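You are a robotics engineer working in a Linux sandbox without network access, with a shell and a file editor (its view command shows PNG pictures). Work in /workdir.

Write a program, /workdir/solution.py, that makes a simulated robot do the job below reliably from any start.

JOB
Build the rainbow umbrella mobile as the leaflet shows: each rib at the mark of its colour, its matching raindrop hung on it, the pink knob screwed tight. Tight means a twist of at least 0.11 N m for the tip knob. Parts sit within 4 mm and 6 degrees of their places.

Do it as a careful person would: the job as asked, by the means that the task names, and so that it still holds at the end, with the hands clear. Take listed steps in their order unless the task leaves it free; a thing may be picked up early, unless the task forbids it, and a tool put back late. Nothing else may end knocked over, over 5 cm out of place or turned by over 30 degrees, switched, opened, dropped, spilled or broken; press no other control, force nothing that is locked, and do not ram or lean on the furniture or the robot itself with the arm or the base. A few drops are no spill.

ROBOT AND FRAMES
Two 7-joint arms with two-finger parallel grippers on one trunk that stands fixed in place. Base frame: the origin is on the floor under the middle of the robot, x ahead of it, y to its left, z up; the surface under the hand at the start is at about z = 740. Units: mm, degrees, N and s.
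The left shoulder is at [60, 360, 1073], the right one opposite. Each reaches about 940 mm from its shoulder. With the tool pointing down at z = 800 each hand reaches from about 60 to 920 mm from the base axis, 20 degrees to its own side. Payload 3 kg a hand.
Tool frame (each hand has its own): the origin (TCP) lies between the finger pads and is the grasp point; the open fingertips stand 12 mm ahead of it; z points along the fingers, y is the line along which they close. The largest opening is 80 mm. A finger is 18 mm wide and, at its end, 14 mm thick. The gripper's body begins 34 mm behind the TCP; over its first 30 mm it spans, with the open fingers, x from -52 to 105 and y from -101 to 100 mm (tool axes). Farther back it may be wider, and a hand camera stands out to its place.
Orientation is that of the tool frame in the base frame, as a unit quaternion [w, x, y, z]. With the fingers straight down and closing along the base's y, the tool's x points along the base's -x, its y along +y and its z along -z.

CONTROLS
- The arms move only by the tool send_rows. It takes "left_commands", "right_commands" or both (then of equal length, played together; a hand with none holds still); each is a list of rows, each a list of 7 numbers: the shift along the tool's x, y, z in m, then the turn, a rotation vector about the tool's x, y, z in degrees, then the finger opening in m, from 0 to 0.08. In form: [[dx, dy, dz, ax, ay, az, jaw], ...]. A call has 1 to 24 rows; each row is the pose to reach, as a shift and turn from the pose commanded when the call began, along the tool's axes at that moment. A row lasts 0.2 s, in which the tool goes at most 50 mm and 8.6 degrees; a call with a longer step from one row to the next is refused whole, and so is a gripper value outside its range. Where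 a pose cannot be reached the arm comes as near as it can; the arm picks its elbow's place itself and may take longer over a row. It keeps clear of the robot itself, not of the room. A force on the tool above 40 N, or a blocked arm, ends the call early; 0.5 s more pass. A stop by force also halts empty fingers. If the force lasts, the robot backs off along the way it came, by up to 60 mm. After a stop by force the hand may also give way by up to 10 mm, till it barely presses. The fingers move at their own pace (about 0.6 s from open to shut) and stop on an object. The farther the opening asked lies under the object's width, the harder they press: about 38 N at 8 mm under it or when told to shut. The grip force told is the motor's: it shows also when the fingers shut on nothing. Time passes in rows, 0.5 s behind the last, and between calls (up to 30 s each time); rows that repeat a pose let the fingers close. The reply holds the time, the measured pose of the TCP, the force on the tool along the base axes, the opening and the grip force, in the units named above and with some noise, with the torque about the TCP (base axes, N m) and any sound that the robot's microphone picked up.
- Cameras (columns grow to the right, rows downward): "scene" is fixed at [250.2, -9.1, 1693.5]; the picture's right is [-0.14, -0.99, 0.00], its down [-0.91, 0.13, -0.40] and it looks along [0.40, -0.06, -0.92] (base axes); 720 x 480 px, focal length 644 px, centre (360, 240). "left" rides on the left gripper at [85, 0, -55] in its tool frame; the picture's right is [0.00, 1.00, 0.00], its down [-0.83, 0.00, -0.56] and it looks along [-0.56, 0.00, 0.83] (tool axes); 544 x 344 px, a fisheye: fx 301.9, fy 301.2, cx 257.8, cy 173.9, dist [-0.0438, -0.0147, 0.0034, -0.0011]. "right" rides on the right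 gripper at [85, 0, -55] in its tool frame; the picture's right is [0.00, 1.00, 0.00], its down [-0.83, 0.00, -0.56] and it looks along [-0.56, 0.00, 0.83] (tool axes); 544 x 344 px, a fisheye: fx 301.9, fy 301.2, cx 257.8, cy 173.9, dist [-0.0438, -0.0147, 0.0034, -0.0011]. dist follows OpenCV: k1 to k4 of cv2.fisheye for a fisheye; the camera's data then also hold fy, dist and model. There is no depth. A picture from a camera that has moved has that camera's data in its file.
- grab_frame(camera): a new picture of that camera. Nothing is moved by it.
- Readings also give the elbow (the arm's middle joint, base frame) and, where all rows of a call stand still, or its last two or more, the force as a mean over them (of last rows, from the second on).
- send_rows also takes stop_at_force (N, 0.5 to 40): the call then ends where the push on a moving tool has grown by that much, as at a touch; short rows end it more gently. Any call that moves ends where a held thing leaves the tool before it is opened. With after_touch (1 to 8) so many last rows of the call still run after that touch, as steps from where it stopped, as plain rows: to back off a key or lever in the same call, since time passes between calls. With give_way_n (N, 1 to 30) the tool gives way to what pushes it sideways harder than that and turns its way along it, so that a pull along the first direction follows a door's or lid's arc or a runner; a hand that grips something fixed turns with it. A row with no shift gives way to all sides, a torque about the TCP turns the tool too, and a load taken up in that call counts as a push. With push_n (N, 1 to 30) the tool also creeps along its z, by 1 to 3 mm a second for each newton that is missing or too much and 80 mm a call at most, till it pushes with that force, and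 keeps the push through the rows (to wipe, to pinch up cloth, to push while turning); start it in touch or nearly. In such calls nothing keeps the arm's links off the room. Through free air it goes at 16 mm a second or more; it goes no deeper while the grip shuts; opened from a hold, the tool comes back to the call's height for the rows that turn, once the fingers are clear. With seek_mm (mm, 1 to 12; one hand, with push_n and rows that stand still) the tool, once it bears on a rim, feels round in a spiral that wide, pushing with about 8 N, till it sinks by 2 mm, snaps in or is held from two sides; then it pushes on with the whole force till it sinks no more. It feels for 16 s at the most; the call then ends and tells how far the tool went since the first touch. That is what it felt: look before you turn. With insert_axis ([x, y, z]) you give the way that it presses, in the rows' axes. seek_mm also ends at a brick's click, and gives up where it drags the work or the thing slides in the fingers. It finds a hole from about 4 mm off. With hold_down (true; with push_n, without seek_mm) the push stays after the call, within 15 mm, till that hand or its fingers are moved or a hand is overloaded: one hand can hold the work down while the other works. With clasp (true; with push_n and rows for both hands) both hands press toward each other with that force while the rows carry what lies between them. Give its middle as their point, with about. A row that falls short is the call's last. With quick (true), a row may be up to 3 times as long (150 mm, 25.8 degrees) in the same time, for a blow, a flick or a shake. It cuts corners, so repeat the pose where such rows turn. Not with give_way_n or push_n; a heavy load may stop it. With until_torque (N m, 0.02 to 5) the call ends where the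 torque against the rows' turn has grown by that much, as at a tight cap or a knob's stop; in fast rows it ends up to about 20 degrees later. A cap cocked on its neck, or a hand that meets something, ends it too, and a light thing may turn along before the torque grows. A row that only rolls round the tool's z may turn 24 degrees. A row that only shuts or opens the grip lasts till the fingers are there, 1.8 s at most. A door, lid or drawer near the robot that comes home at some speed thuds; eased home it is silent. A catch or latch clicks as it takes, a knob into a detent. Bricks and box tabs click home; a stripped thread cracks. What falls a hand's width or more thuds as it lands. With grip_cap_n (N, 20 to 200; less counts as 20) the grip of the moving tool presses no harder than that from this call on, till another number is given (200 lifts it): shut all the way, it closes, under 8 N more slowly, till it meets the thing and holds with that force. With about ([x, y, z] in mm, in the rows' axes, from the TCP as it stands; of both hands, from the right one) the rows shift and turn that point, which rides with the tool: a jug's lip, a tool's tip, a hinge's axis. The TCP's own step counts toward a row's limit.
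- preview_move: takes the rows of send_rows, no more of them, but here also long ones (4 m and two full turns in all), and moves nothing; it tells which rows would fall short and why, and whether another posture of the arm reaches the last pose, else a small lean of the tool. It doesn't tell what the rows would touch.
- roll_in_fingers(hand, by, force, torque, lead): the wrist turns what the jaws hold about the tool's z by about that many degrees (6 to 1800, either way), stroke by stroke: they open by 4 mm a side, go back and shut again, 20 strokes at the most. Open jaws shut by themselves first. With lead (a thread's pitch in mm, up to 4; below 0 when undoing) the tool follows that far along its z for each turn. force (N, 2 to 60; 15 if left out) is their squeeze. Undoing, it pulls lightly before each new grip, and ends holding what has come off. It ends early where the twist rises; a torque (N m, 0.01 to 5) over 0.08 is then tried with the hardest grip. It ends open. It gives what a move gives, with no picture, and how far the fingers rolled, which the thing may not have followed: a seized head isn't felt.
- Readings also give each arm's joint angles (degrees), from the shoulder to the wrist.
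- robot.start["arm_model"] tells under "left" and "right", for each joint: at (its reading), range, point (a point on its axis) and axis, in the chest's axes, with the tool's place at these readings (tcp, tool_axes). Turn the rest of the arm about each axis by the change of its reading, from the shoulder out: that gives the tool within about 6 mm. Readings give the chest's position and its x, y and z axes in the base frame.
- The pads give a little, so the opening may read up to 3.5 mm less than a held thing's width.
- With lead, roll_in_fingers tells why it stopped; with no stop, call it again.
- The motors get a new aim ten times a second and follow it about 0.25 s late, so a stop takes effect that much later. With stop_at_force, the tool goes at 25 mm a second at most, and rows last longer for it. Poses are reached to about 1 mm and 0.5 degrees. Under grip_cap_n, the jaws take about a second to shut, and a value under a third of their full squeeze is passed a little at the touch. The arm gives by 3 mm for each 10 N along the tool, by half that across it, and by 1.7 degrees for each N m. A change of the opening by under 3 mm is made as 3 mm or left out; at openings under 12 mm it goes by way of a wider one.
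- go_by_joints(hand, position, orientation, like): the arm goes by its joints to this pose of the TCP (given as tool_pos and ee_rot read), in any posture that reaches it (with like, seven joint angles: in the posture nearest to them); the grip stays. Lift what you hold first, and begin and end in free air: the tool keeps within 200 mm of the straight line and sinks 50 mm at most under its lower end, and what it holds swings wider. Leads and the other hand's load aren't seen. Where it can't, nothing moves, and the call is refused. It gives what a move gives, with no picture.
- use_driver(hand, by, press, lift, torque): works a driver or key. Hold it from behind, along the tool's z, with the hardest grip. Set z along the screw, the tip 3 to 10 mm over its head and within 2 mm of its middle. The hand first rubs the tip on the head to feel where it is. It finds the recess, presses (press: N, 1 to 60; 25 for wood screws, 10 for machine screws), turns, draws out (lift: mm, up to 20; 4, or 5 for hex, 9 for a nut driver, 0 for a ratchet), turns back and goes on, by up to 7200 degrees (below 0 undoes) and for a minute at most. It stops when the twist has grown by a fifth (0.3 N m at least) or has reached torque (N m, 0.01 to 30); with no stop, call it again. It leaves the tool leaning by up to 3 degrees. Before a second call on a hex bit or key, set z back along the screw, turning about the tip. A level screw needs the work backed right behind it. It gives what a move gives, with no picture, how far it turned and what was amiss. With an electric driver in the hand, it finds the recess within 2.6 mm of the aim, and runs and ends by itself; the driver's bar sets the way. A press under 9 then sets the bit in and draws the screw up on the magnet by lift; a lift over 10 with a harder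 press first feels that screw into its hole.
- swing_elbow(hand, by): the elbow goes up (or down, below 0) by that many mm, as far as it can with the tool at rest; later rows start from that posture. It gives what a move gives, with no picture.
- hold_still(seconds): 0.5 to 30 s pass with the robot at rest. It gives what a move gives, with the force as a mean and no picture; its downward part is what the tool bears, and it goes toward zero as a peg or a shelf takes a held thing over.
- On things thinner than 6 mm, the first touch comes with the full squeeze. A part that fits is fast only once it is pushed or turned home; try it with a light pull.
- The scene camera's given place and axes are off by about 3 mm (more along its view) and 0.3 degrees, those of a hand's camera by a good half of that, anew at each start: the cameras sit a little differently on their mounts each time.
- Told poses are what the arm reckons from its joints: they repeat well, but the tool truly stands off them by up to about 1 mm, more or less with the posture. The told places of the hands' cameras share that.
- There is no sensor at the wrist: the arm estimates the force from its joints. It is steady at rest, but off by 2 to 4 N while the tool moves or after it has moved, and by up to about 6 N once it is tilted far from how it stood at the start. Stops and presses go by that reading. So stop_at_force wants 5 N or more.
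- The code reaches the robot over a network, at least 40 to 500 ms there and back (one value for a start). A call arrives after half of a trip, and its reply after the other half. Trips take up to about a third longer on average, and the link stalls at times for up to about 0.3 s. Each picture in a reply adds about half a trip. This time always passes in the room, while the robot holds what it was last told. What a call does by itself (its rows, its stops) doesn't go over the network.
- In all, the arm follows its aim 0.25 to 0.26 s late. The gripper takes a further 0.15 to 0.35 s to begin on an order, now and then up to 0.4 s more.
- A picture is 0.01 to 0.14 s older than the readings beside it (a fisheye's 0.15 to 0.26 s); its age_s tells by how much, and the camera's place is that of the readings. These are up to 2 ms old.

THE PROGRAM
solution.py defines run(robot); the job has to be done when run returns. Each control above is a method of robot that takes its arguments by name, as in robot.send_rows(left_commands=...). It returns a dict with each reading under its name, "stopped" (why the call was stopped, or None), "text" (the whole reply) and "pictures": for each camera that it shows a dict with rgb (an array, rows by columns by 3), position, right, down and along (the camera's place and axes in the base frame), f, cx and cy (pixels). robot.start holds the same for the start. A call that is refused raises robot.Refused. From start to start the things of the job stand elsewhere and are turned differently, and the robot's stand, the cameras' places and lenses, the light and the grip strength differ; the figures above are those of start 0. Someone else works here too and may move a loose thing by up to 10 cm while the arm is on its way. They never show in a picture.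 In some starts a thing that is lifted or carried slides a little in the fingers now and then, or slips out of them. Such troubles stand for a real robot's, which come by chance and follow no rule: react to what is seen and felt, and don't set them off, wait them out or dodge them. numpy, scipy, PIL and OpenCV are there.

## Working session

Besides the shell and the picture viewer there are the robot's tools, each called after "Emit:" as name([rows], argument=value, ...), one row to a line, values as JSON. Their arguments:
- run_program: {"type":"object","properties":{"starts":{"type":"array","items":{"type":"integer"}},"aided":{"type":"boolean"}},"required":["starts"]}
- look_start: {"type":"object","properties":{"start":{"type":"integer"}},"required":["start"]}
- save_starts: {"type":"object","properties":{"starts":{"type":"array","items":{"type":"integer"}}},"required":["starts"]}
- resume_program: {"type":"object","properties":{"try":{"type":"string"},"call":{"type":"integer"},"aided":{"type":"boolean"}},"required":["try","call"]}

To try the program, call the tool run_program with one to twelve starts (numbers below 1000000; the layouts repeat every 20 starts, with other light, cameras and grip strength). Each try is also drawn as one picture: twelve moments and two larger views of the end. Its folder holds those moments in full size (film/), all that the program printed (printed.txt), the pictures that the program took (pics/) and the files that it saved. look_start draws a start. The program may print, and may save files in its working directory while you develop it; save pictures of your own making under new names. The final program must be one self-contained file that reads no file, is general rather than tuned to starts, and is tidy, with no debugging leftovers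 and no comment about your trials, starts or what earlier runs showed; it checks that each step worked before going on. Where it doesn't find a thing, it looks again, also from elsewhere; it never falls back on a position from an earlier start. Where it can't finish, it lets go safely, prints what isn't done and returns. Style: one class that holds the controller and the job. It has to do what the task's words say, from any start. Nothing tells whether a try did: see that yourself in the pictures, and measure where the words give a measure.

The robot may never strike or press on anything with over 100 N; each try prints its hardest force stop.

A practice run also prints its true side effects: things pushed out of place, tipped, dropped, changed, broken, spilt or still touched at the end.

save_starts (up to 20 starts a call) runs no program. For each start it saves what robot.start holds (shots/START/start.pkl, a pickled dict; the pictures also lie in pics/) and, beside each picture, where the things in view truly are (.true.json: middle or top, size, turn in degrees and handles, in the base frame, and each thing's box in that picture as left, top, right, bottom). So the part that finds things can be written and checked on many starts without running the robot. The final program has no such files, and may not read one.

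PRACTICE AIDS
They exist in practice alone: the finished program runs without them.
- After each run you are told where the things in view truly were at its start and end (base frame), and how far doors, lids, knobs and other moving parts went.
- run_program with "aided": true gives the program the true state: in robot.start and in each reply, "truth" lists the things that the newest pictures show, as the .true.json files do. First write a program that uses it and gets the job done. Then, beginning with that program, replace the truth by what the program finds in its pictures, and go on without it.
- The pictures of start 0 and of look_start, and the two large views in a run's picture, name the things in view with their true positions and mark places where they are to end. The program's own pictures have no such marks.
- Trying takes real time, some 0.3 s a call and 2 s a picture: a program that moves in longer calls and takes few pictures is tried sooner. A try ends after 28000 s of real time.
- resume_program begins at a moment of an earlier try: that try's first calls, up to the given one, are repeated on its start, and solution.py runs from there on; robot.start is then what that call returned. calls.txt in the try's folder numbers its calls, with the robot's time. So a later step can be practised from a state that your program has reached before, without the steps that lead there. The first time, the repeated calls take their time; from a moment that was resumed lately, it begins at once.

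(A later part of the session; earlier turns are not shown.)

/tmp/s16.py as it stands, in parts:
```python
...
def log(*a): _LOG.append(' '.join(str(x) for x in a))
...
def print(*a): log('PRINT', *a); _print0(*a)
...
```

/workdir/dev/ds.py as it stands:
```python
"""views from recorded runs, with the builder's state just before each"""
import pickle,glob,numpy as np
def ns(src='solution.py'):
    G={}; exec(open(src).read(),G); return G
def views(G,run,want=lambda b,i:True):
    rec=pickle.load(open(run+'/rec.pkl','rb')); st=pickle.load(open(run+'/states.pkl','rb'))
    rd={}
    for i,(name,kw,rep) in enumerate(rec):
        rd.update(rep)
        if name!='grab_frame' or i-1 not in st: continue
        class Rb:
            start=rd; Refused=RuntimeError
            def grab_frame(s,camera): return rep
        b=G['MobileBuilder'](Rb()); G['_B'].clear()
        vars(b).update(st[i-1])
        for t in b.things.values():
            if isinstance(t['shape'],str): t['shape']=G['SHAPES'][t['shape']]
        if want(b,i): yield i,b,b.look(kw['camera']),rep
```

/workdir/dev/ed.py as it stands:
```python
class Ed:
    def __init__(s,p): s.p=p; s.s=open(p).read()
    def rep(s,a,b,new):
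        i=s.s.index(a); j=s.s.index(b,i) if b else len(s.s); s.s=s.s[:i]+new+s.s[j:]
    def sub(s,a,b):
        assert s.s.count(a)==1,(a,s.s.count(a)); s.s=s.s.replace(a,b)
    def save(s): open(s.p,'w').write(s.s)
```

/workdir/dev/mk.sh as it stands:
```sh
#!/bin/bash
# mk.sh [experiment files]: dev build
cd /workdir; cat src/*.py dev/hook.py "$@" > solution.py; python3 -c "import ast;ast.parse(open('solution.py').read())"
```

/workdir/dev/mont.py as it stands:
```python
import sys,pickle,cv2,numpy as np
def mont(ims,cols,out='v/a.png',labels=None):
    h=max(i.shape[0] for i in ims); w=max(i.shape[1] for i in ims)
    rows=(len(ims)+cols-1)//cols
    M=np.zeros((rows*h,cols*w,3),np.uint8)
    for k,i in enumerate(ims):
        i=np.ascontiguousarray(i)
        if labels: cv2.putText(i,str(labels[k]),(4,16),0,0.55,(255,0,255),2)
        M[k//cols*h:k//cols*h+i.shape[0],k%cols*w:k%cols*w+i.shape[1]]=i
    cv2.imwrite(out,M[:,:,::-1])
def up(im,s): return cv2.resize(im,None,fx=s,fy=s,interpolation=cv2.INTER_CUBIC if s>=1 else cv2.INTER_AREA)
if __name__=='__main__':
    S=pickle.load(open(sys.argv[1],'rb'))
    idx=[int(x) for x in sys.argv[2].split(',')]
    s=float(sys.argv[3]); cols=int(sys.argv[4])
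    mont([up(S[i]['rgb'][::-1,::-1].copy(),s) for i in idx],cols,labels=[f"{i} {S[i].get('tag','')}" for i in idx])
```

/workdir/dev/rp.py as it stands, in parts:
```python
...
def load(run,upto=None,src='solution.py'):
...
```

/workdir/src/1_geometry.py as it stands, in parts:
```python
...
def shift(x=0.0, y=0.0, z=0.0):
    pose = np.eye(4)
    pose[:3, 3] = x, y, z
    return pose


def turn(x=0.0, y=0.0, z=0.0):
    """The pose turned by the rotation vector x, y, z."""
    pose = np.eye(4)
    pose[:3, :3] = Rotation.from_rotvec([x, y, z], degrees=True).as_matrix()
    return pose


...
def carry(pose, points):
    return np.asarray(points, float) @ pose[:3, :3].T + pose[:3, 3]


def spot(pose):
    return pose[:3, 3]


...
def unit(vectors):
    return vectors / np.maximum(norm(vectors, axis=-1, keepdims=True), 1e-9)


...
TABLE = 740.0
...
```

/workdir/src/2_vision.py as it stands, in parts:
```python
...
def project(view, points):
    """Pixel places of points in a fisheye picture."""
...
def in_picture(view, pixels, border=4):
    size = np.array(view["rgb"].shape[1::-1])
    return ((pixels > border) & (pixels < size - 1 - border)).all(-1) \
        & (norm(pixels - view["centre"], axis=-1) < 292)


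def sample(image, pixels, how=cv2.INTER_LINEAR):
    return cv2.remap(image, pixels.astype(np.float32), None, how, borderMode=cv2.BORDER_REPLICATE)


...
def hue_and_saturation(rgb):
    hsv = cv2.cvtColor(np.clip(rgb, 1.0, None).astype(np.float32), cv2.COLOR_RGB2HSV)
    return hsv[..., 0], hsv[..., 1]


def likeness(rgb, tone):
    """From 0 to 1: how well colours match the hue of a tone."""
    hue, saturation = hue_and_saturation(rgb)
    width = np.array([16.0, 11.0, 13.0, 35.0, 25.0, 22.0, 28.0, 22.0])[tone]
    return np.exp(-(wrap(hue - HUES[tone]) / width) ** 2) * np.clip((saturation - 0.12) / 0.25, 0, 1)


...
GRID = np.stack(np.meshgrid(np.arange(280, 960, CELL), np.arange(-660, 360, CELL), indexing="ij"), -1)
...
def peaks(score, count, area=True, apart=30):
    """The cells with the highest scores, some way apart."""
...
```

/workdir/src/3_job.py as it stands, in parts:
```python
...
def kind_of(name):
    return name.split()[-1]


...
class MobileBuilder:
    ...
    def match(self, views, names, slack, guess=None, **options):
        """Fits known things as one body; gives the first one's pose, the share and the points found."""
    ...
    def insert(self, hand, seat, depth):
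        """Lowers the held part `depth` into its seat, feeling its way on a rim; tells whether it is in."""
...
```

Emit:
run_program(starts=[0,2,3,4,7,11], aided=true)

```text
start 0: the program ran to its end; ended at 255 s after 127 calls; force stops 0; side effects: none; picture: runs/018_start0/film.png
truly, at the start (base frame, mm): mobile stand middle [576.0, -27.0, 824.0], turned 145.0 degrees; umbrella rib middle [495.0, 183.0, 779.0], turned 90.0 degrees; raindrop pendant middle [600.0, -287.0, 784.0], turned -90.0 degrees; umbrella rib middle [600.0, 183.0, 779.0], turned 90.0 degrees; raindrop pendant middle [664.0, -287.0, 784.0], turned -90.0 degrees; umbrella rib middle [705.0, 183.0, 779.0], turned 90.0 degrees; raindrop pendant middle [504.0, -223.0, 784.0], turned -90.0 degrees; umbrella rib middle [565.0, 183.0, 779.0], turned 90.0 degrees; raindrop pendant middle [568.0, -223.0, 784.0], turned -90.0 degrees; umbrella rib middle [670.0, 183.0, 779.0], turned 90.0 degrees; raindrop pendant middle [632.0, -223.0, 784.0], turned -90.0 degrees; umbrella rib middle [530.0, 183.0, 779.0], turned 90.0 degrees; raindrop pendant middle [696.0, -223.0, 784.0], turned -90.0 degrees; umbrella rib middle [635.0, 183.0, 779.0], turned 90.0 degrees; raindrop pendant middle [536.0, -287.0, 784.0], turned -90.0 degrees; crown ring middle [430.0, -223.0, 746.0], turned -35.0 degrees
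truly, at the end (base frame, mm): mobile stand middle [550.0, -37.0, 824.0], turned 122.0 degrees; umbrella rib middle [495.0, 183.0, 779.0], turned 90.0 degrees; raindrop pendant middle [566.0, -287.0, 788.0], turned -90.0 degrees; umbrella rib middle [600.0, 183.0, 779.0], turned 90.0 degrees; raindrop pendant middle [664.0, -287.0, 784.0], turned -90.0 degrees; umbrella rib middle [705.0, 183.0, 779.0], turned 90.0 degrees; raindrop pendant middle [504.0, -223.0, 784.0], turned -90.0 degrees; umbrella rib middle [563.0, 183.0, 780.0], turned 91.0 degrees; raindrop pendant middle [535.0, -250.0, 761.0], turned -49.0 degrees; umbrella rib middle [578.0, 176.0, 778.0], turned -70.0 degrees; raindrop pendant middle [632.0, -223.0, 784.0], turned -90.0 degrees; umbrella rib middle [530.0, 183.0, 779.0], turned 90.0 degrees; raindrop pendant middle [633.0, -149.0, 781.0], turned -126.0 degrees; umbrella rib middle [635.0, 183.0, 779.0], turned 90.0 degrees; raindrop pendant middle [534.0, -287.0, 784.0], turned -90.0 degrees; crown ring middle [430.0, -223.0, 746.0], turned -35.0 degrees

start 2: the program ran to its end; ended at 284 s after 143 calls; force stops 0; side effects: none; picture: runs/018_start2/film.png
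truly, at the start (base frame, mm): mobile stand middle [694.0, -203.0, 824.0], turned -7.0 degrees; umbrella rib middle [545.0, 83.0, 779.0], turned 90.0 degrees; raindrop pendant middle [650.0, -387.0, 784.0], turned -90.0 degrees; umbrella rib middle [650.0, 83.0, 779.0], turned 90.0 degrees; raindrop pendant middle [714.0, -387.0, 784.0], turned -90.0 degrees; umbrella rib middle [755.0, 83.0, 779.0], turned 90.0 degrees; raindrop pendant middle [554.0, -323.0, 784.0], turned -90.0 degrees; umbrella rib middle [615.0, 83.0, 779.0], turned 90.0 degrees; raindrop pendant middle [618.0, -323.0, 784.0], turned -90.0 degrees; umbrella rib middle [720.0, 83.0, 779.0], turned 90.0 degrees; raindrop pendant middle [682.0, -323.0, 784.0], turned -90.0 degrees; umbrella rib middle [580.0, 83.0, 779.0], turned 90.0 degrees; raindrop pendant middle [746.0, -323.0, 784.0], turned -90.0 degrees; umbrella rib middle [685.0, 83.0, 779.0], turned 90.0 degrees; raindrop pendant middle [586.0, -387.0, 784.0], turned -90.0 degrees; crown ring middle [623.0, -30.0, 746.0], turned -62.0 degrees
truly, at the end (base frame, mm): mobile stand middle [589.0, -138.0, 824.0], turned 16.0 degrees; umbrella rib middle [545.0, 84.0, 779.0], turned 90.0 degrees; raindrop pendant middle [650.0, -387.0, 784.0], turned -90.0 degrees; umbrella rib middle [650.0, 83.0, 779.0], turned 90.0 degrees; raindrop pendant middle [714.0, -387.0, 784.0], turned -90.0 degrees; umbrella rib middle [713.0, 171.0, 753.0], turned 51.0 degrees; raindrop pendant middle [550.0, -270.0, 742.0], turned -124.0 degrees; umbrella rib middle [617.0, 84.0, 780.0], turned 90.0 degrees; raindrop pendant middle [618.0, -307.0, 779.0], turned -90.0 degrees; umbrella rib middle [720.0, 83.0, 779.0], turned 90.0 degrees; raindrop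 pendant middle [683.0, -306.0, 779.0], turned -89.0 degrees; umbrella rib middle [595.0, 103.0, 781.0], turned 85.0 degrees; raindrop pendant middle [746.0, -323.0, 784.0], turned -90.0 degrees; umbrella rib middle [685.0, 84.0, 779.0], turned 90.0 degrees; raindrop pendant middle [586.0, -387.0, 784.0], turned -90.0 degrees; crown ring middle [623.0, -30.0, 746.0], turned -62.0 degrees

start 3: the program ran to its end; ended at 283 s after 144 calls; force stops 0; side effects: none; picture: runs/018_start3/film.png
truly, at the start (base frame, mm): mobile stand middle [729.0, -33.0, 824.0], turned 63.0 degrees; umbrella rib middle [545.0, 183.0, 779.0], turned 90.0 degrees; raindrop pendant middle [650.0, -287.0, 784.0], turned -90.0 degrees; umbrella rib middle [650.0, 183.0, 779.0], turned 90.0 degrees; raindrop pendant middle [714.0, -287.0, 784.0], turned -90.0 degrees; umbrella rib middle [755.0, 183.0, 779.0], turned 90.0 degrees; raindrop pendant middle [554.0, -223.0, 784.0], turned -90.0 degrees; umbrella rib middle [615.0, 183.0, 779.0], turned 90.0 degrees; raindrop pendant middle [618.0, -223.0, 784.0], turned -90.0 degrees; umbrella rib middle [720.0, 183.0, 779.0], turned 90.0 degrees; raindrop pendant middle [682.0, -223.0, 784.0], turned -90.0 degrees; umbrella rib middle [580.0, 183.0, 779.0], turned 90.0 degrees; raindrop pendant middle [746.0, -223.0, 784.0], turned -90.0 degrees; umbrella rib middle [685.0, 183.0, 779.0], turned 90.0 degrees; raindrop pendant middle [586.0, -287.0, 784.0], turned -90.0 degrees; crown ring middle [520.0, 54.0, 746.0], turned -22.0 degrees
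truly, at the end (base frame, mm): mobile stand middle [560.0, -37.0, 824.0], turned 71.0 degrees; umbrella rib middle [546.0, 184.0, 780.0], turned 90.0 degrees; raindrop pendant middle [650.0, -287.0, 784.0], turned -90.0 degrees; umbrella rib middle [676.0, 262.0, 756.0], turned 107.0 degrees; raindrop pendant middle [714.0, -287.0, 784.0], turned -90.0 degrees; umbrella rib middle [755.0, 183.0, 779.0], turned 90.0 degrees; raindrop pendant middle [514.0, -214.0, 753.0], turned -105.0 degrees; umbrella rib middle [815.0, -73.0, 742.0], turned 77.0 degrees; raindrop pendant middle [618.0, -223.0, 784.0], turned -90.0 degrees; umbrella rib middle [720.0, 183.0, 779.0], turned 90.0 degrees; raindrop pendant middle [680.0, -223.0, 784.0], turned -90.0 degrees; umbrella rib middle [580.0, 183.0, 779.0], turned 90.0 degrees; raindrop pendant middle [715.0, -223.0, 784.0], turned -88.0 degrees; umbrella rib middle [516.0, 135.0, 769.0], turned 145.0 degrees; raindrop pendant middle [586.0, -287.0, 784.0], turned -90.0 degrees; crown ring middle [520.0, 54.0, 746.0], turned -22.0 degrees

start 4: the program ran to its end; ended at 235 s after 136 calls; force stops 0; side effects: none; picture: runs/018_start4/film.png
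truly, at the start (base frame, mm): mobile stand middle [531.0, -134.0, 824.0], turned -175.0 degrees; umbrella rib middle [445.0, 133.0, 779.0], turned 90.0 degrees; raindrop pendant middle [550.0, -337.0, 784.0], turned -90.0 degrees; umbrella rib middle [550.0, 133.0, 779.0], turned 90.0 degrees; raindrop pendant middle [614.0, -337.0, 784.0], turned -90.0 degrees; umbrella rib middle [655.0, 133.0, 779.0], turned 90.0 degrees; raindrop pendant middle [454.0, -273.0, 784.0], turned -90.0 degrees; umbrella rib middle [515.0, 133.0, 779.0], turned 90.0 degrees; raindrop pendant middle [518.0, -273.0, 784.0], turned -90.0 degrees; umbrella rib middle [620.0, 133.0, 779.0], turned 90.0 degrees; raindrop pendant middle [582.0, -273.0, 784.0], turned -90.0 degrees; umbrella rib middle [480.0, 133.0, 779.0], turned 90.0 degrees; raindrop pendant middle [646.0, -273.0, 784.0], turned -90.0 degrees; umbrella rib middle [585.0, 133.0, 779.0], turned 90.0 degrees; raindrop pendant middle [486.0, -337.0, 784.0], turned -90.0 degrees; crown ring middle [412.0, 1.0, 746.0], turned -65.0 degrees
truly, at the end (base frame, mm): mobile stand middle [500.0, -86.0, 824.0], turned 168.0 degrees; umbrella rib middle [445.0, 133.0, 779.0], turned 90.0 degrees; raindrop pendant middle [550.0, -337.0, 784.0], turned -90.0 degrees; umbrella rib middle [601.0, 270.0, 742.0], turned 137.0 degrees; raindrop pendant middle [614.0, -337.0, 784.0], turned -90.0 degrees; umbrella rib middle [655.0, 133.0, 779.0], turned 90.0 degrees; raindrop pendant middle [385.0, -275.0, 742.0], turned -91.0 degrees; umbrella rib middle [542.0, 165.0, 759.0], turned 91.0 degrees; raindrop pendant middle [518.0, -273.0, 784.0], turned -90.0 degrees; umbrella rib middle [620.0, 133.0, 779.0], turned 90.0 degrees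; raindrop pendant middle [502.0, -137.0, 800.0], turned -156.0 degrees; umbrella rib middle [480.0, 133.0, 779.0], turned 90.0 degrees; raindrop pendant middle [646.0, -273.0, 784.0], turned -90.0 degrees; umbrella rib middle [585.0, 133.0, 779.0], turned 90.0 degrees; raindrop pendant middle [486.0, -337.0, 784.0], turned -90.0 degrees; crown ring middle [412.0, 1.0, 746.0], turned -65.0 degrees

start 7: the program ran to its end; ended at 281 s after 146 calls; force stops 0; side effects: mobile rib teal on the floor; picture: runs/018_start7/film.png
truly, at the start (base frame, mm): mobile stand middle [665.0, -96.0, 824.0], turned 156.0 degrees; umbrella rib middle [595.0, 133.0, 779.0], turned 90.0 degrees; raindrop pendant middle [700.0, -337.0, 784.0], turned -90.0 degrees; umbrella rib middle [700.0, 133.0, 779.0], turned 90.0 degrees; raindrop pendant middle [764.0, -337.0, 784.0], turned -90.0 degrees; umbrella rib middle [805.0, 133.0, 779.0], turned 90.0 degrees; raindrop pendant middle [604.0, -273.0, 784.0], turned -90.0 degrees; umbrella rib middle [665.0, 133.0, 779.0], turned 90.0 degrees; raindrop pendant middle [668.0, -273.0, 784.0], turned -90.0 degrees; umbrella rib middle [770.0, 133.0, 779.0], turned 90.0 degrees; raindrop pendant middle [732.0, -273.0, 784.0], turned -90.0 degrees; umbrella rib middle [630.0, 133.0, 779.0], turned 90.0 degrees; raindrop pendant middle [796.0, -273.0, 784.0], turned -90.0 degrees; umbrella rib middle [735.0, 133.0, 779.0], turned 90.0 degrees; raindrop pendant middle [636.0, -337.0, 784.0], turned -90.0 degrees; crown ring middle [538.0, -11.0, 746.0], turned 65.0 degrees
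truly, at the end (base frame, mm): mobile stand middle [591.0, -86.0, 824.0], turned 172.0 degrees; umbrella rib middle [595.0, 183.0, 781.0], turned 90.0 degrees; raindrop pendant middle [700.0, -337.0, 784.0], turned -90.0 degrees; umbrella rib middle [700.0, 133.0, 779.0], turned 90.0 degrees; raindrop pendant middle [758.0, -351.0, 761.0], turned 31.0 degrees; umbrella rib middle [805.0, 133.0, 779.0], turned 90.0 degrees; raindrop pendant middle [651.0, -274.0, 796.0], turned -94.0 degrees; umbrella rib middle [665.0, 133.0, 779.0], turned 90.0 degrees; raindrop pendant middle [670.0, -273.0, 785.0], turned -90.0 degrees; umbrella rib middle [-7.0, 371.0, 2.0], turned -150.0 degrees; raindrop pendant middle [732.0, -273.0, 784.0], turned -90.0 degrees; umbrella rib middle [630.0, 134.0, 779.0], turned 90.0 degrees; raindrop pendant middle [796.0, -273.0, 784.0], turned -90.0 degrees; umbrella rib middle [735.0, 133.0, 779.0], turned 90.0 degrees; raindrop pendant middle [636.0, -337.0, 784.0], turned -90.0 degrees; crown ring middle [538.0, -11.0, 746.0], turned 65.0 degrees

start 11: the program ran to its end; ended at 266 s after 139 calls; force stops 0; side effects: none; picture: runs/018_start11/film.png
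truly, at the start (base frame, mm): mobile stand middle [556.0, -75.0, 824.0], turned 172.0 degrees; umbrella rib middle [495.0, 183.0, 779.0], turned 90.0 degrees; raindrop pendant middle [600.0, -287.0, 784.0], turned -90.0 degrees; umbrella rib middle [600.0, 183.0, 779.0], turned 90.0 degrees; raindrop pendant middle [664.0, -287.0, 784.0], turned -90.0 degrees; umbrella rib middle [705.0, 183.0, 779.0], turned 90.0 degrees; raindrop pendant middle [504.0, -223.0, 784.0], turned -90.0 degrees; umbrella rib middle [565.0, 183.0, 779.0], turned 90.0 degrees; raindrop pendant middle [568.0, -223.0, 784.0], turned -90.0 degrees; umbrella rib middle [670.0, 183.0, 779.0], turned 90.0 degrees; raindrop pendant middle [632.0, -223.0, 784.0], turned -90.0 degrees; umbrella rib middle [530.0, 183.0, 779.0], turned 90.0 degrees; raindrop pendant middle [696.0, -223.0, 784.0], turned -90.0 degrees; umbrella rib middle [635.0, 183.0, 779.0], turned 90.0 degrees; raindrop pendant middle [536.0, -287.0, 784.0], turned -90.0 degrees; crown ring middle [627.0, 65.0, 746.0], turned -19.0 degrees
truly, at the end (base frame, mm): mobile stand middle [550.0, -36.0, 824.0], turned 175.0 degrees; umbrella rib middle [528.0, 356.0, 742.0], turned 86.0 degrees; raindrop pendant middle [561.0, -287.0, 761.0], turned -90.0 degrees; umbrella rib middle [600.0, 183.0, 779.0], turned 90.0 degrees; raindrop pendant middle [664.0, -287.0, 784.0], turned -90.0 degrees; umbrella rib middle [687.0, 143.0, 779.0], turned 64.0 degrees; raindrop pendant middle [504.0, -223.0, 784.0], turned -90.0 degrees; umbrella rib middle [565.0, 183.0, 779.0], turned 90.0 degrees; raindrop pendant middle [568.0, -221.0, 785.0], turned -90.0 degrees; umbrella rib middle [669.0, 184.0, 780.0], turned 90.0 degrees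; raindrop pendant middle [632.0, -223.0, 784.0], turned -90.0 degrees; umbrella rib middle [530.0, 183.0, 779.0], turned 90.0 degrees; raindrop pendant middle [696.0, -223.0, 784.0], turned -90.0 degrees; umbrella rib middle [635.0, 184.0, 779.0], turned 90.0 degrees; raindrop pendant middle [460.0, -288.0, 752.0], turned -90.0 degrees; crown ring middle [627.0, 65.0, 746.0], turned -19.0 degrees
```

```bash
cd /workdir; cat > dev/dr.py <<'E'
import sys,glob,pickle,re,numpy as np; sys.path.insert(0,'dev')
from mont import *
COL=("red", "orange", "yellow", "green", "teal", "blue", "purple")
ims=[];lab=[]
for run in sorted(glob.glob('runs/'+sys.argv[1])):
    rec=pickle.load(open(run+'/rec.pkl','rb')); st=pickle.load(open(run+'/states.pkl','rb'))
    drops=[l.strip() for l in open(run+'/log.txt') if l.startswith(('DROP','TROUBLE'))]
    seen={}
    for i,(n,kw,rep) in enumerate(rec):
        if n=='grab_frame' and st[i-1].get('lostname'): seen.setdefault(st[i-1]['lostname'],[]).append(i)
    for d in drops: print(run[5:],d[:70])
    for nm,ids in seen.items():
        i=ids[1]; ims.append(cv2.resize(rec[i][2]['pictures'][rec[i][1]['camera']]['rgb'][::-1,::-1][70:,90:454].copy(),None,fx=0.85,fy=0.85,interpolation=cv2.INTER_AREA)); lab.append(run[14:]+' '+nm[:-5 if 'drop' in nm else None])
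mont(ims,6,labels=lab)
E
python3 dev/dr.py '018_*'
```

```text
018_start0 DROP teal rib 2 [551.9 -16.2 965.9  83.7   0.1  -0.2]
018_start0 TROUBLE the green rib is not to be seen
018_start0 DROP orange rib 1 [599.8 143.  832.8  90.2   0.1   0. ]
018_start0 DROP red raindrop 0 [ 601.1 -287.3  818.1  -89.8   -0.3   -0.5]
018_start0 DROP blue raindrop 2 [ 632.5 -149.6  980.6 -125.3   -0.2    0.1]
018_start0 DROP green raindrop 0 [ 569.6 -223.1  824.9  -89.7   -0.1    0.1]
018_start11 DROP purple rib 0 [634.8 143.1 784.8  89.7  -0.1   0.2]
018_start11 DROP red rib 1 [494.2 145.  900.1  90.    0.2   0.5]
018_start11 DROP yellow rib 2 [627.5  45.  962.8  58.    0.4  -2.4]
018_start11 DROP purple raindrop 1 [ 537.5 -288.3  903.6  -89.4   -0.1   -0. ]
018_start11 DROP green raindrop 0 [ 568.5 -223.7  811.   -89.7    0.4    0. ]
018_start11 DROP red raindrop 1 [ 600.  -287.4  888.9  -90.2   -0.2    0.4]
018_start2 DROP yellow rib 1 [755.7  44.4 849.3  89.9   0.3  -4.5]
018_start2 DROP blue rib 0 [578.9  43.7 781.5  89.8   0.1   0.6]
018_start2 DROP red rib 0 [545.3  44.  792.8  90.1   0.3  -0.2]
018_start2 DROP green raindrop 1 [ 617.7 -324.   929.2  -89.7   -0.2    0.1]
018_start2 DROP yellow raindrop 2 [ 512.1 -244.9  979.8 -125.6   -0.1   -0.1]
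018_start2 DROP teal raindrop 1 [ 682.5 -323.   906.7  -90.2    0.1   -0. ]
018_start3 DROP green rib 2 [578.6 -43.7 966.5 -18.9   0.1  -0.1]
018_start3 DROP purple rib 2 [580.   18.  965.3 123.9   0.1   0.1]
018_start3 DROP orange rib 1 [648.8 143.8 813.6  90.2   0.    0.2]
018_start3 DROP teal raindrop 0 [ 682.1 -224.2  813.   -90.6   -0.1   -0.2]
018_start3 DROP blue raindrop 1 [ 746.9 -223.4  960.9  -90.2    0.1    0.3]
018_start3 DROP yellow raindrop 0 [ 555.  -223.9  824.4  -90.4    0.1    0.2]
018_start4 DROP orange rib 1 [549.7  91.7 936.4  90.2  -0.4  -0. ]
018_start4 DROP teal rib 0 [620.   93.2 783.2  90.2  -0.   -0.1]
018_start4 DROP green rib 0 [514.8  92.3 792.5  90.2   0.    0.1]
018_start4 DROP yellow raindrop 1 [ 454.6 -271.3  988.1  -90.5   -0.3    0.2]
018_start4 DROP red raindrop 0 [ 550.1 -336.3  820.8  -90.    -0.     0.1]
018_start4 DROP teal raindrop 2 [ 503.2 -136.7  979.9 -156.1   -0.1   -0.3]
018_start7 DROP red rib 1 [594.9  92.9 837.8  89.9   0.2  -0. ]
018_start7 DROP blue rib 0 [630.   92.8 785.   90.6   0.3  -0.2]
018_start7 DROP teal rib 2 [588.6 -58.1 965.2 130.6  -0.1  -0.1]
018_start7 DROP orange raindrop 2 [ 748.6 -279.6  980.1  -70.4   -0.1   -0.3]
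018_start7 DROP green raindrop 0 [ 667.6 -272.5  823.   -90.3   -0.2    0.1]
018_start7 DROP yellow raindrop 1 [ 602.9 -273.2  957.3  -89.5   -0.2   -0.1]
```

View /workdir/v/a.png

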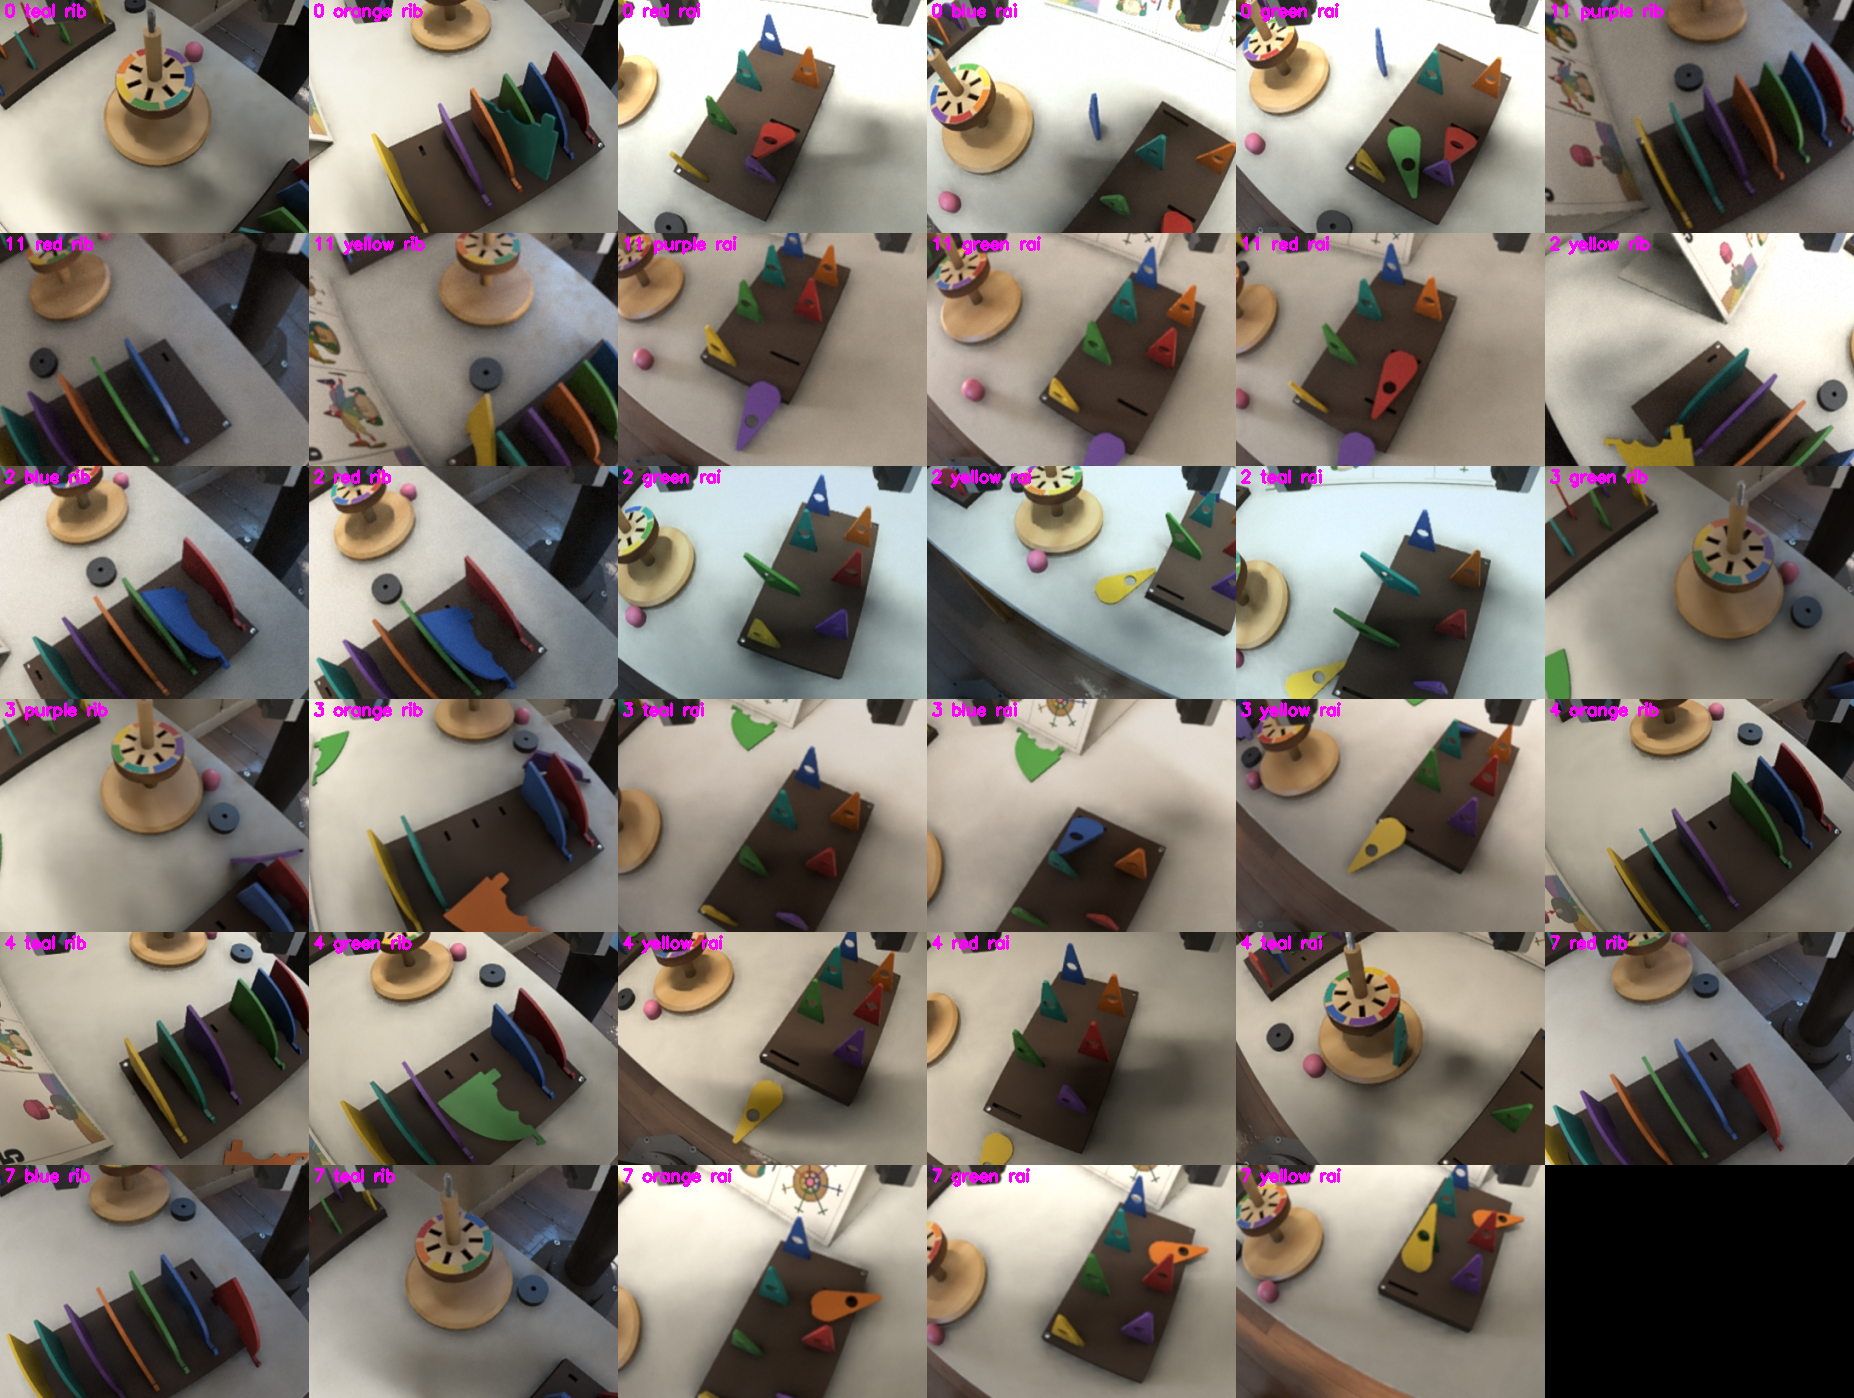

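```bash
cd /workdir; cat >> src/2_vision.py <<'E'


def tumbled_guesses(views, item, twins, area):
    """Poses, turned any way, in which a flat part covers the patches of its colour that aren't its twins'."""
    patches = []
    for view in views:
        strong = np.clip((hue_and_saturation(view["rgb"])[1] - 0.3) / 0.2, 0, 1)
        patch = 1.6 * np.minimum(1.5 * strong * likeness(view["rgb"], item["tone"]), 1.0) - 0.6
        for twin in twins:
            pixels = project(view, carry(twin["pose"], twin["shape"]["skin"]))
            hull = cv2.convexHull(np.int32(pixels))
            cv2.polylines(cv2.fillConvexPoly(patch, hull, 0.0), [hull], True, 0.0, 7)
        patches.append({**view, "rgb": patch.astype(np.float32)})
    _, low, _, cells = item["shape"]["solids"][0]
    z, x = np.nonzero(cells[10::20, 10::20])
    face = np.stack([low[0] + 2.5 + 5 * x, 0 * x, low[2] + 2.5 + 5 * z], 1)
    face = face[::len(face) // 120 + 1]
    middle = face.mean(0)

    def cover(turns, places, blur):
        points = np.einsum("nij,kj->nki", turns.as_matrix(), face - middle) + places[:, None]
        score = -0.05 * len(views) * np.maximum(TABLE - points[..., 2].min(1), 0.0)
        for view in patches:
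            pixels = project(view, points)
            values = sample(cv2.GaussianBlur(view["rgb"], (0, 0), blur), pixels) * in_picture(view, pixels)
            score += values.mean(1) * (0.1 + abs((turns.apply([0, 1, 0]) * unit(spot(view["pose"]) - places)).sum(1)))
        return score

    heights = TABLE + np.array([2.0, 20.0, 45.0, 80.0])
    blobs = [sum(cv2.GaussianBlur(np.maximum(values, 0) * seen, (0, 0), 5.0)
                 for values, seen in (plan(view, height) for view in patches)) for height in heights]
    chance, guesses = np.random.default_rng(0), []
    for cell in peaks(np.max(blobs, 0), 2, area, 50):
        start = np.r_[GRID[cell], heights[np.argmax(blobs, 0)[cell]]]
        turns = Rotation.from_quat(chance.normal(size=(2400, 4)))
        places = start + chance.normal(size=(2400, 3)) * 9.0
        for size, groups in zip(np.geomspace(12.0, 1.0, 10), (60, 60, 40, 30, 20, 15, 10, 8, 6, 4)):
            score = cover(turns, places, 0.5 + size / 4)
            best = score.reshape(groups if size < 12.0 else 60, -1).argmax(1) if False else None
            kept = []
            for k in np.argsort(-score)[:600]:
                if len(kept) < groups and (not kept or (turns[kept] * turns[k].inv()).magnitude().min() > 0.4):
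                    kept.append(k)
            parents = np.repeat(kept, 900 // len(kept))
            noise = chance.normal(size=(len(parents), 6)) * size * (np.diff(parents, prepend=-1) == 0)[:, None]
            winners = turns[kept], places[kept]
            turns = Rotation.from_rotvec(noise[:, :3], degrees=True) * turns[parents]
            places = places[parents] + 0.5 * noise[:, 3:]
        guesses += [shift(*place) @ turn(*rotation.as_rotvec(degrees=True)) @ shift(*-middle)
                    for rotation, place in zip(*winners)]
    return guesses
E
python3 - <<'E'
import sys; sys.path.insert(0,'/workdir/dev')
from ed import Ed
e=Ed('/workdir/src/2_vision.py')
e.sub("            best = score.reshape(groups if size < 12.0 else 60, -1).argmax(1) if False else None\n","")
e.save()
E
dev/mk.sh; cat > dev/tu.py <<'E'
import sys,glob,time; sys.path.insert(0,'dev')
from ds import *
from rp import overlay
from mont import *
G=ns(); globals().update({k:G[k] for k in 'carry spot shift brief kind_of'.split()})
np.set_printoptions(suppress=True,precision=1,linewidth=250)
ims=[];lab=[]
for run in sorted(glob.glob('runs/'+sys.argv[1])):
    sets={}
    for i,b,v,rep in views(G,run,lambda b,i:getattr(b,'lostname',None)):
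        s=sets.setdefault(b.lostname,[b,[],[]]); s[1].append(v); s[2]+=rep['truth']
    found={}
    for nm,(b,V,T) in sets.items():
        if len(sys.argv)>2 and sys.argv[2] not in nm: continue
        t0=time.time()
        for k,p in found.items(): b.things[k]['pose']=p
        it=b.things[nm]; twins=[t for k,t in b.things.items() if k!=nm and t['tone']==it['tone']]
        gs=G['tumbled_guesses'](V,it,twins,b.area); t1=time.time()
        M=[b.match(V,[nm],[4,4,4,6,6,6],g,reaches=(8,5,3,2,2)) for g in gs]
        pose,share,n=max(M,key=lambda m:m[2]*m[1]); t2=time.time()
        c=carry(pose,(40.5,0,22) if kind_of(nm)=='rib' else (0,0,-3.4))
        t=min((t for t in T if kind_of(nm)[-3:] in t['name']),key=lambda t:np.linalg.norm(t['centre']-c))
        print(run[14:],nm,'share %.2f n %d'%(share,n),'err',t['centre']-c,'tilt %d/%.0f'%(t['tilt'],np.degrees(np.arccos(pose[2,2]))),'normal z %.2f'%abs(pose[2,1]),[round(m[1],2) for m in M],'%.1f+%.1fs'%(t1-t0,t2-t1))
        if share>0.5: found[nm]=pose
E
python3 dev/tu.py '018_*'
```

```text
0 teal rib share 0.85 n 274 err [ 0.  -0.   1.4] tilt 152/152 normal z 0.34 [np.float64(0.85), np.float64(0.46), np.float64(0.62), np.float64(0.28), np.float64(0.08), np.float64(0.04), np.float64(0.05), np.float64(0.07)] 1.6+0.6s
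0 orange rib share 0.79 n 407 err [ 0.7 -0.2  0.7] tilt 0/0 normal z 0.01 [np.float64(0.79), np.float64(0.25), np.float64(0.24), np.float64(0.41), np.float64(0.79), np.float64(0.26), np.float64(0.26), np.float64(0.3)] 1.7+0.6s
0 red raindrop share 0.89 n 411 err [-1.2  0.6  3. ] tilt 47/48 normal z 0.74 [np.float64(0.89), np.float64(0.89), np.float64(0.89), np.float64(0.89), np.float64(0.89), np.float64(0.89), np.float64(0.89), np.float64(0.89)] 1.6+0.6s
0 blue raindrop share 0.94 n 444 err [-0.9  0.4  3. ] tilt 0/0 normal z 0.00 [np.float64(0.94), np.float64(0.94), np.float64(0.94), np.float64(0.94), np.float64(0.37), np.float64(0.43), np.float64(0.3), np.float64(0.28)] 1.5+0.5s
0 green raindrop share 0.90 n 358 err [-0.7  0.2  1.8] tilt 90/90 normal z 0.99 [np.float64(0.92), np.float64(0.92), np.float64(0.9), np.float64(0.9), np.float64(0.92), np.float64(0.91), np.float64(0.9), np.float64(0.92)] 1.5+0.5s
11 purple rib share 0.77 n 387 err [-0.5  0.5  0.8] tilt 0/1 normal z 0.02 [np.float64(0.77), np.float64(0.25), np.float64(0.39), np.float64(0.27), np.float64(0.28), np.float64(0.59), np.float64(0.23), np.float64(0.24)] 1.7+0.7s
11 red rib share 0.91 n 451 err [-1.1 -0.5  1.6] tilt 90/90 normal z 1.00 [np.float64(0.91), np.float64(0.91), np.float64(0.31), np.float64(0.33), np.float64(0.3), np.float64(0.19), np.float64(0.37), np.float64(0.22)] 1.7+0.6s
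11 yellow rib share 0.85 n 478 err [-0.9 -0.8  1.6] tilt 18/19 normal z 0.31 [np.float64(0.85), np.float64(0.42), np.float64(0.35), np.float64(0.38), np.float64(0.85), np.float64(0.34), np.float64(0.31), np.float64(0.34)] 1.8+0.6s
11 purple raindrop share 0.84 n 365 err [-0.3 -0.2  1.9] tilt 105/105 normal z 0.97 [np.float64(0.81), np.float64(0.82), np.float64(0.82), np.float64(0.84), np.float64(0.82), np.float64(0.83), np.float64(0.82), np.float64(0.84)] 1.7+0.5s
11 green raindrop share 0.76 n 249 err [-0.9  1.2  3.1] tilt 5/5 normal z 0.01 [np.float64(0.76), np.float64(0.76), np.float64(0.67), np.float64(0.68), np.float64(0.34), np.float64(0.34), np.float64(0.26), np.float64(0.27)] 1.6+0.5s
11 red raindrop share 0.65 n 215 err [-1.   0.6  0.8] tilt 90/90 normal z 1.00 [np.float64(0.64), np.float64(0.64), np.float64(0.71), np.float64(0.69), 0.0, np.float64(0.64), np.float64(0.65), np.float64(0.72)] 1.8+0.5s
2 yellow rib share 0.81 n 370 err [ 0.9 -0.7  3.5] tilt 106/105 normal z 0.92 [np.float64(0.81), np.float64(0.81), np.float64(0.7), np.float64(0.8), np.float64(0.81), np.float64(0.61), np.float64(0.24), np.float64(0.46)] 1.4+0.4s
2 blue rib share 0.87 n 547 err [ 0.5 -0.3  3. ] tilt 43/44 normal z 0.68 [np.float64(0.86), np.float64(0.87), np.float64(0.85), np.float64(0.23), np.float64(0.86), np.float64(0.86), np.float64(0.86), np.float64(0.19)] 1.7+0.7s
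2 red rib share 0.83 n 424 err [ 0.3 -0.8  1.9] tilt 0/1 normal z 0.01 [np.float64(0.83), np.float64(0.29), np.float64(0.33), np.float64(0.83), np.float64(0.82), np.float64(0.25), np.float64(0.25), np.float64(0.83)] 1.8+0.6s
2 green raindrop share 0.93 n 333 err [-0.6  1.6  0.8] tilt 41/42 normal z 0.01 [np.float64(0.93), np.float64(0.93), np.float64(0.46), np.float64(0.47), np.float64(0.4), np.float64(0.42), np.float64(0.44), np.float64(0.41)] 1.6+0.5s
2 yellow raindrop share 0.94 n 465 err [0.4 1.3 2.1] tilt 90/90 normal z 1.00 [np.float64(0.94), np.float64(0.93), np.float64(0.94), np.float64(0.92), np.float64(0.94), np.float64(0.93), np.float64(0.93), np.float64(0.94)] 1.7+0.6s
2 teal raindrop share 0.94 n 345 err [-0.2  1.9  1. ] tilt 46/46 normal z 0.02 [np.float64(0.94), np.float64(0.94), np.float64(0.47), np.float64(0.48), np.float64(0.31), np.float64(0.3), np.float64(0.28), np.float64(0.28)] 1.6+0.5s
3 green rib share 0.99 n 413 err [-0.6 -0.2  2.8] tilt 90/90 normal z 1.00 [np.float64(0.99), np.float64(0.42), np.float64(0.99), np.float64(0.42), np.float64(0.99), np.float64(0.99), np.float64(0.42), np.float64(0.34)] 1.6+0.5s
3 purple rib share 0.93 n 547 err [-0.5 -0.6  1.8] tilt 21/21 normal z 0.32 [np.float64(0.93), np.float64(0.34), np.float64(0.39), np.float64(0.93), np.float64(0.93), np.float64(0.26), np.float64(0.93), np.float64(0.2)] 1.8+0.6s
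3 orange rib share 0.83 n 547 err [-0.3 -0.3  1.5] tilt 91/91 normal z 0.96 [np.float64(0.83), np.float64(0.62), np.float64(0.83), np.float64(0.23), np.float64(0.83), np.float64(0.83), np.float64(0.61), np.float64(0.83)] 1.8+0.6s
3 teal raindrop share 0.87 n 303 err [-0.8  0.4  2.5] tilt 0/1 normal z 0.01 [np.float64(0.87), np.float64(0.87), np.float64(0.68), np.float64(0.66), 0.0, 0.0, np.float64(0.06), np.float64(0.08)] 1.6+0.4s
3 blue raindrop share 0.73 n 332 err [-1.2  0.1  3.2] tilt 53/54 normal z 0.80 [np.float64(0.73), np.float64(0.73), np.float64(0.72), np.float64(0.71), np.float64(0.72), np.float64(0.72), np.float64(0.71), np.float64(0.73)] 1.8+0.6s
3 yellow raindrop share 0.79 n 385 err [-1.2  0.2  1.8] tilt 106/106 normal z 0.96 [np.float64(0.78), np.float64(0.79), np.float64(0.78), np.float64(0.78), np.float64(0.79), np.float64(0.77), np.float64(0.77), np.float64(0.79)] 1.7+0.5s
4 orange rib share 0.99 n 521 err [-0.3 -0.1  0.8] tilt 90/90 normal z 1.00 [np.float64(0.99), np.float64(0.23), np.float64(0.34), np.float64(0.99), np.float64(0.24), np.float64(0.19), np.float64(0.19), np.float64(0.21)] 1.8+0.5s
4 teal rib share 0.74 n 431 err [-0.2  0.9 -0.6] tilt 0/1 normal z 0.01 [np.float64(0.73), np.float64(0.25), np.float64(0.25), np.float64(0.74), np.float64(0.73), np.float64(0.25), np.float64(0.24), np.float64(0.73)] 1.7+0.7s
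4 green rib share 0.97 n 584 err [-0.3 -0.4 -0.1] tilt 90/92 normal z 1.00 [np.float64(0.96), np.float64(0.96), np.float64(0.97), np.float64(0.97), np.float64(0.96), np.float64(0.96), np.float64(0.14), np.float64(0.18)] 1.6+0.7s
4 yellow raindrop share 0.75 n 373 err [-0.9  0.1  1.9] tilt 90/90 normal z 1.00 [np.float64(0.75), np.float64(0.75), np.float64(0.74), np.float64(0.74), np.float64(0.75), np.float64(0.75), np.float64(0.74), np.float64(0.73)] 1.6+0.5s
4 red raindrop share 0.91 n 292 err [-0.3 -0.4  0.5] tilt 0/0 normal z 0.00 [np.float64(0.83), np.float64(0.91), np.float64(0.84), np.float64(0.77), np.float64(0.48), np.float64(0.67), np.float64(0.62), np.float64(0.62)] 1.5+0.4s
4 teal raindrop share 0.86 n 361 err [-0.8 -1.4  0.9] tilt 0/1 normal z 0.00 [np.float64(0.84), np.float64(0.86), np.float64(0.52), np.float64(0.53), np.float64(0.12), np.float64(0.06), np.float64(0.09), np.float64(0.11)] 1.6+0.5s
7 red rib share 0.88 n 581 err [ 0.5 -0.2  1.1] tilt 17/18 normal z 0.00 [np.float64(0.88), np.float64(0.22), np.float64(0.23), np.float64(0.37), np.float64(0.2), np.float64(0.16), np.float64(0.23), np.float64(0.13)] 1.8+0.5s
7 blue rib share 0.89 n 466 err [1.  0.3 0.3] tilt 0/0 normal z 0.00 [np.float64(0.89), np.float64(0.24), np.float64(0.36), np.float64(0.42), np.float64(0.89), np.float64(0.23), np.float64(0.89), np.float64(0.31)] 1.7+0.6s
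7 teal rib share 0.07 n 33 err [ 83.9 217.1 -17.6] tilt 0/34 normal z 0.10 [np.float64(0.06), np.float64(0.07), np.float64(0.06), np.float64(0.06), 0.0, 0.0, 0.0, 0.0] 1.8+0.3s
7 orange raindrop share 0.93 n 452 err [ 1.2 -0.7  0.1] tilt 90/92 normal z 1.00 [np.float64(0.9), np.float64(0.9), np.float64(0.88), np.float64(0.88), np.float64(0.9), np.float64(0.9), np.float64(0.87), np.float64(0.93)] 1.7+0.5s
7 green raindrop share 0.84 n 305 err [ 0.8 -0.4  0.7] tilt 3/3 normal z 0.00 [np.float64(0.84), np.float64(0.84), np.float64(0.74), np.float64(0.74), np.float64(0.22), np.float64(0.08), np.float64(0.11), np.float64(0.15)] 1.7+0.5s
7 yellow raindrop share 0.88 n 414 err [ 0.5 -0.4  0.9] tilt 28/29 normal z 0.49 [np.float64(0.88), np.float64(0.88), np.float64(0.87), np.float64(0.87), np.float64(0.64), np.float64(0.6), np.float64(0.65), np.float64(0.8)] 1.7+0.4s
```

```bash
cd /workdir; python3 - <<'E'
import json,numpy as np
c=json.load(open('start0/pics/000_scene.json')); print({k:c[k] for k in c if k in('position','f')})
def hit(u,v,z=740):
    d=np.array(c['along'])+np.array(c['right'])*(u-c['cx'])/c['f']+np.array(c['down'])*(v-c['cy'])/c['f']; p=np.array(c['position']); return np.round(p+d*(z-p[2])/d[2])
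for n,p in dict(FL=(92,450),BL=(103,60),BR=(570,8),R=(626,180),leafL=(264,189),leafR=(496,123),front=(540,388)).items(): print(n,hit(*p))
print('cab',hit(78,48,868),hit(62,135,868),hit(0,38,868))
for z in (900,950,1000): print('leaf top',z,hit(208,8,z))
E
cat > dev/an.py <<'E'
import pickle,sys,glob,numpy as np
def wrap(a,p=180): return (a+p/2)%p-p/2
A=[]
for run in sorted(sum([glob.glob('runs/'+g) for g in sys.argv[1:]],[])):
    rec=pickle.load(open(run+'/rec.pkl','rb')); st=pickle.load(open(run+'/states.pkl','rb'))
    last=st[max(st)]
    for nm in last['mounted']:
        if 'raindrop' not in nm: continue
        i=min(k for k in st if nm in st[k]['mounted']); T=rec[i][2].get('truth')
        if not T: continue
        s=st[i]['things']; P=s[nm]['pose']; k=s[nm]['tone']; S=s['stand']['pose']
        nominal=np.degrees(np.arctan2(S[1,0],S[0,0]))+k*360/7+90
        d=min((t for t in T if 'drop' in t['name']),key=lambda t:np.linalg.norm(np.array(t['centre'])-P[:3,3]))
        A.append((wrap(d['yaw']-nominal),wrap(np.degrees(np.arctan2(P[1,0],P[0,0]))-nominal),d['tilt'],np.degrees(np.arccos(P[2,2])),*np.degrees(P[2,:2])))
A=np.array(A); np.set_printoptions(suppress=True,precision=1,linewidth=200)
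t,e=np.hypot(A[:,0],A[:,2]),np.hypot(A[:,1],A[:,3])
print(len(A),'yaw err',(A[:,0]-A[:,1]).std(),'tilt err',(A[:,2]-A[:,3]).mean(),(A[:,2]-A[:,3]).std(),'total',(t-e).mean(),(t-e).std())
print(np.c_[t,e,A][np.argsort(-np.maximum(t,e))[:22]])
E
python3 dev/an.py '016_*' '017_*'
```

```text
{'position': [250.2, -9.1, 1693.5], 'f': 643.8}
FL [395. 354. 740.]
BL [1088.  353.  740.]
BR [1091. -533.  740.]
R [ 712. -526.  740.]
leafL [779.  80. 740.]
leafR [ 854. -334.  740.]
front [ 393. -296.  740.]
cab [1006.  345.  868.] [842. 363. 868.] [1044.  471.  868.]
leaf top 900 [1029.  128.  900.]
leaf top 950 [980. 119. 950.]
leaf top 1000 [ 931.  111. 1000.]
64 yaw err 0.6746888522821737 tilt err -0.09715500177283898 0.40820344267561404 total -0.1605357404208892 0.5228814318286968
[[ 7.4  7.3 -5.5 -5.5  5.   4.9 -4.3  2.2]
 [ 6.6  7.4 -4.4 -4.8  5.   5.6 -5.2  2. ]
 [ 6.3  5.1  3.8  2.7  5.   4.4  4.2  1.2]
 [ 5.9  5.8  4.3  4.5  4.   3.6 -2.9 -2.2]
 [ 5.7  5.5 -5.4 -5.1  2.   2.3  1.1 -2. ]
 [ 5.5  5.4  3.8  3.8  4.   3.9 -3.2 -2.1]
 [ 4.1  5.   0.9  2.1  4.   4.5 -4.2 -1.5]
 [ 4.9  4.4 -3.9 -3.5  3.   2.7  1.6 -2.1]
 [ 4.9  4.8  2.8  3.3  4.   3.5 -3.3 -1.2]
 [ 3.4  4.6 -2.8 -3.9  2.   2.4 -1.5  1.9]
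 [ 2.8  4.5  1.9  2.8  2.   3.6 -2.9 -2. ]
 [ 4.5  4.1 -4.3 -3.9  1.   1.5  1.3 -0.8]
 [ 3.7  4.3 -3.1 -3.7  2.   2.3 -2.   1.1]
 [ 4.3  4.1 -3.1 -2.9  3.   2.8  2.8  0. ]
 [ 4.3  4.2 -3.1 -3.2  3.   2.8 -2.2  1.8]
 [ 4.2  4.3 -2.9 -3.   3.   3.   2.2 -2.1]
 [ 3.8  4.2  2.3  2.8  3.   3.  -2.6 -1.6]
 [ 3.8  4.1 -3.6 -4.1  1.   0.8 -0.1  0.8]
 [ 2.9  4.1 -2.1 -3.5  2.   2.2 -1.1  1.9]
 [ 4.   3.8 -0.1 -1.1  4.   3.6  3.4  1. ]
 [ 3.   3.8  0.4  1.1  3.   3.6 -3.3 -1.4]
 [ 3.2  3.8 -2.5 -3.   2.   2.2  1.9  1.2]]
```

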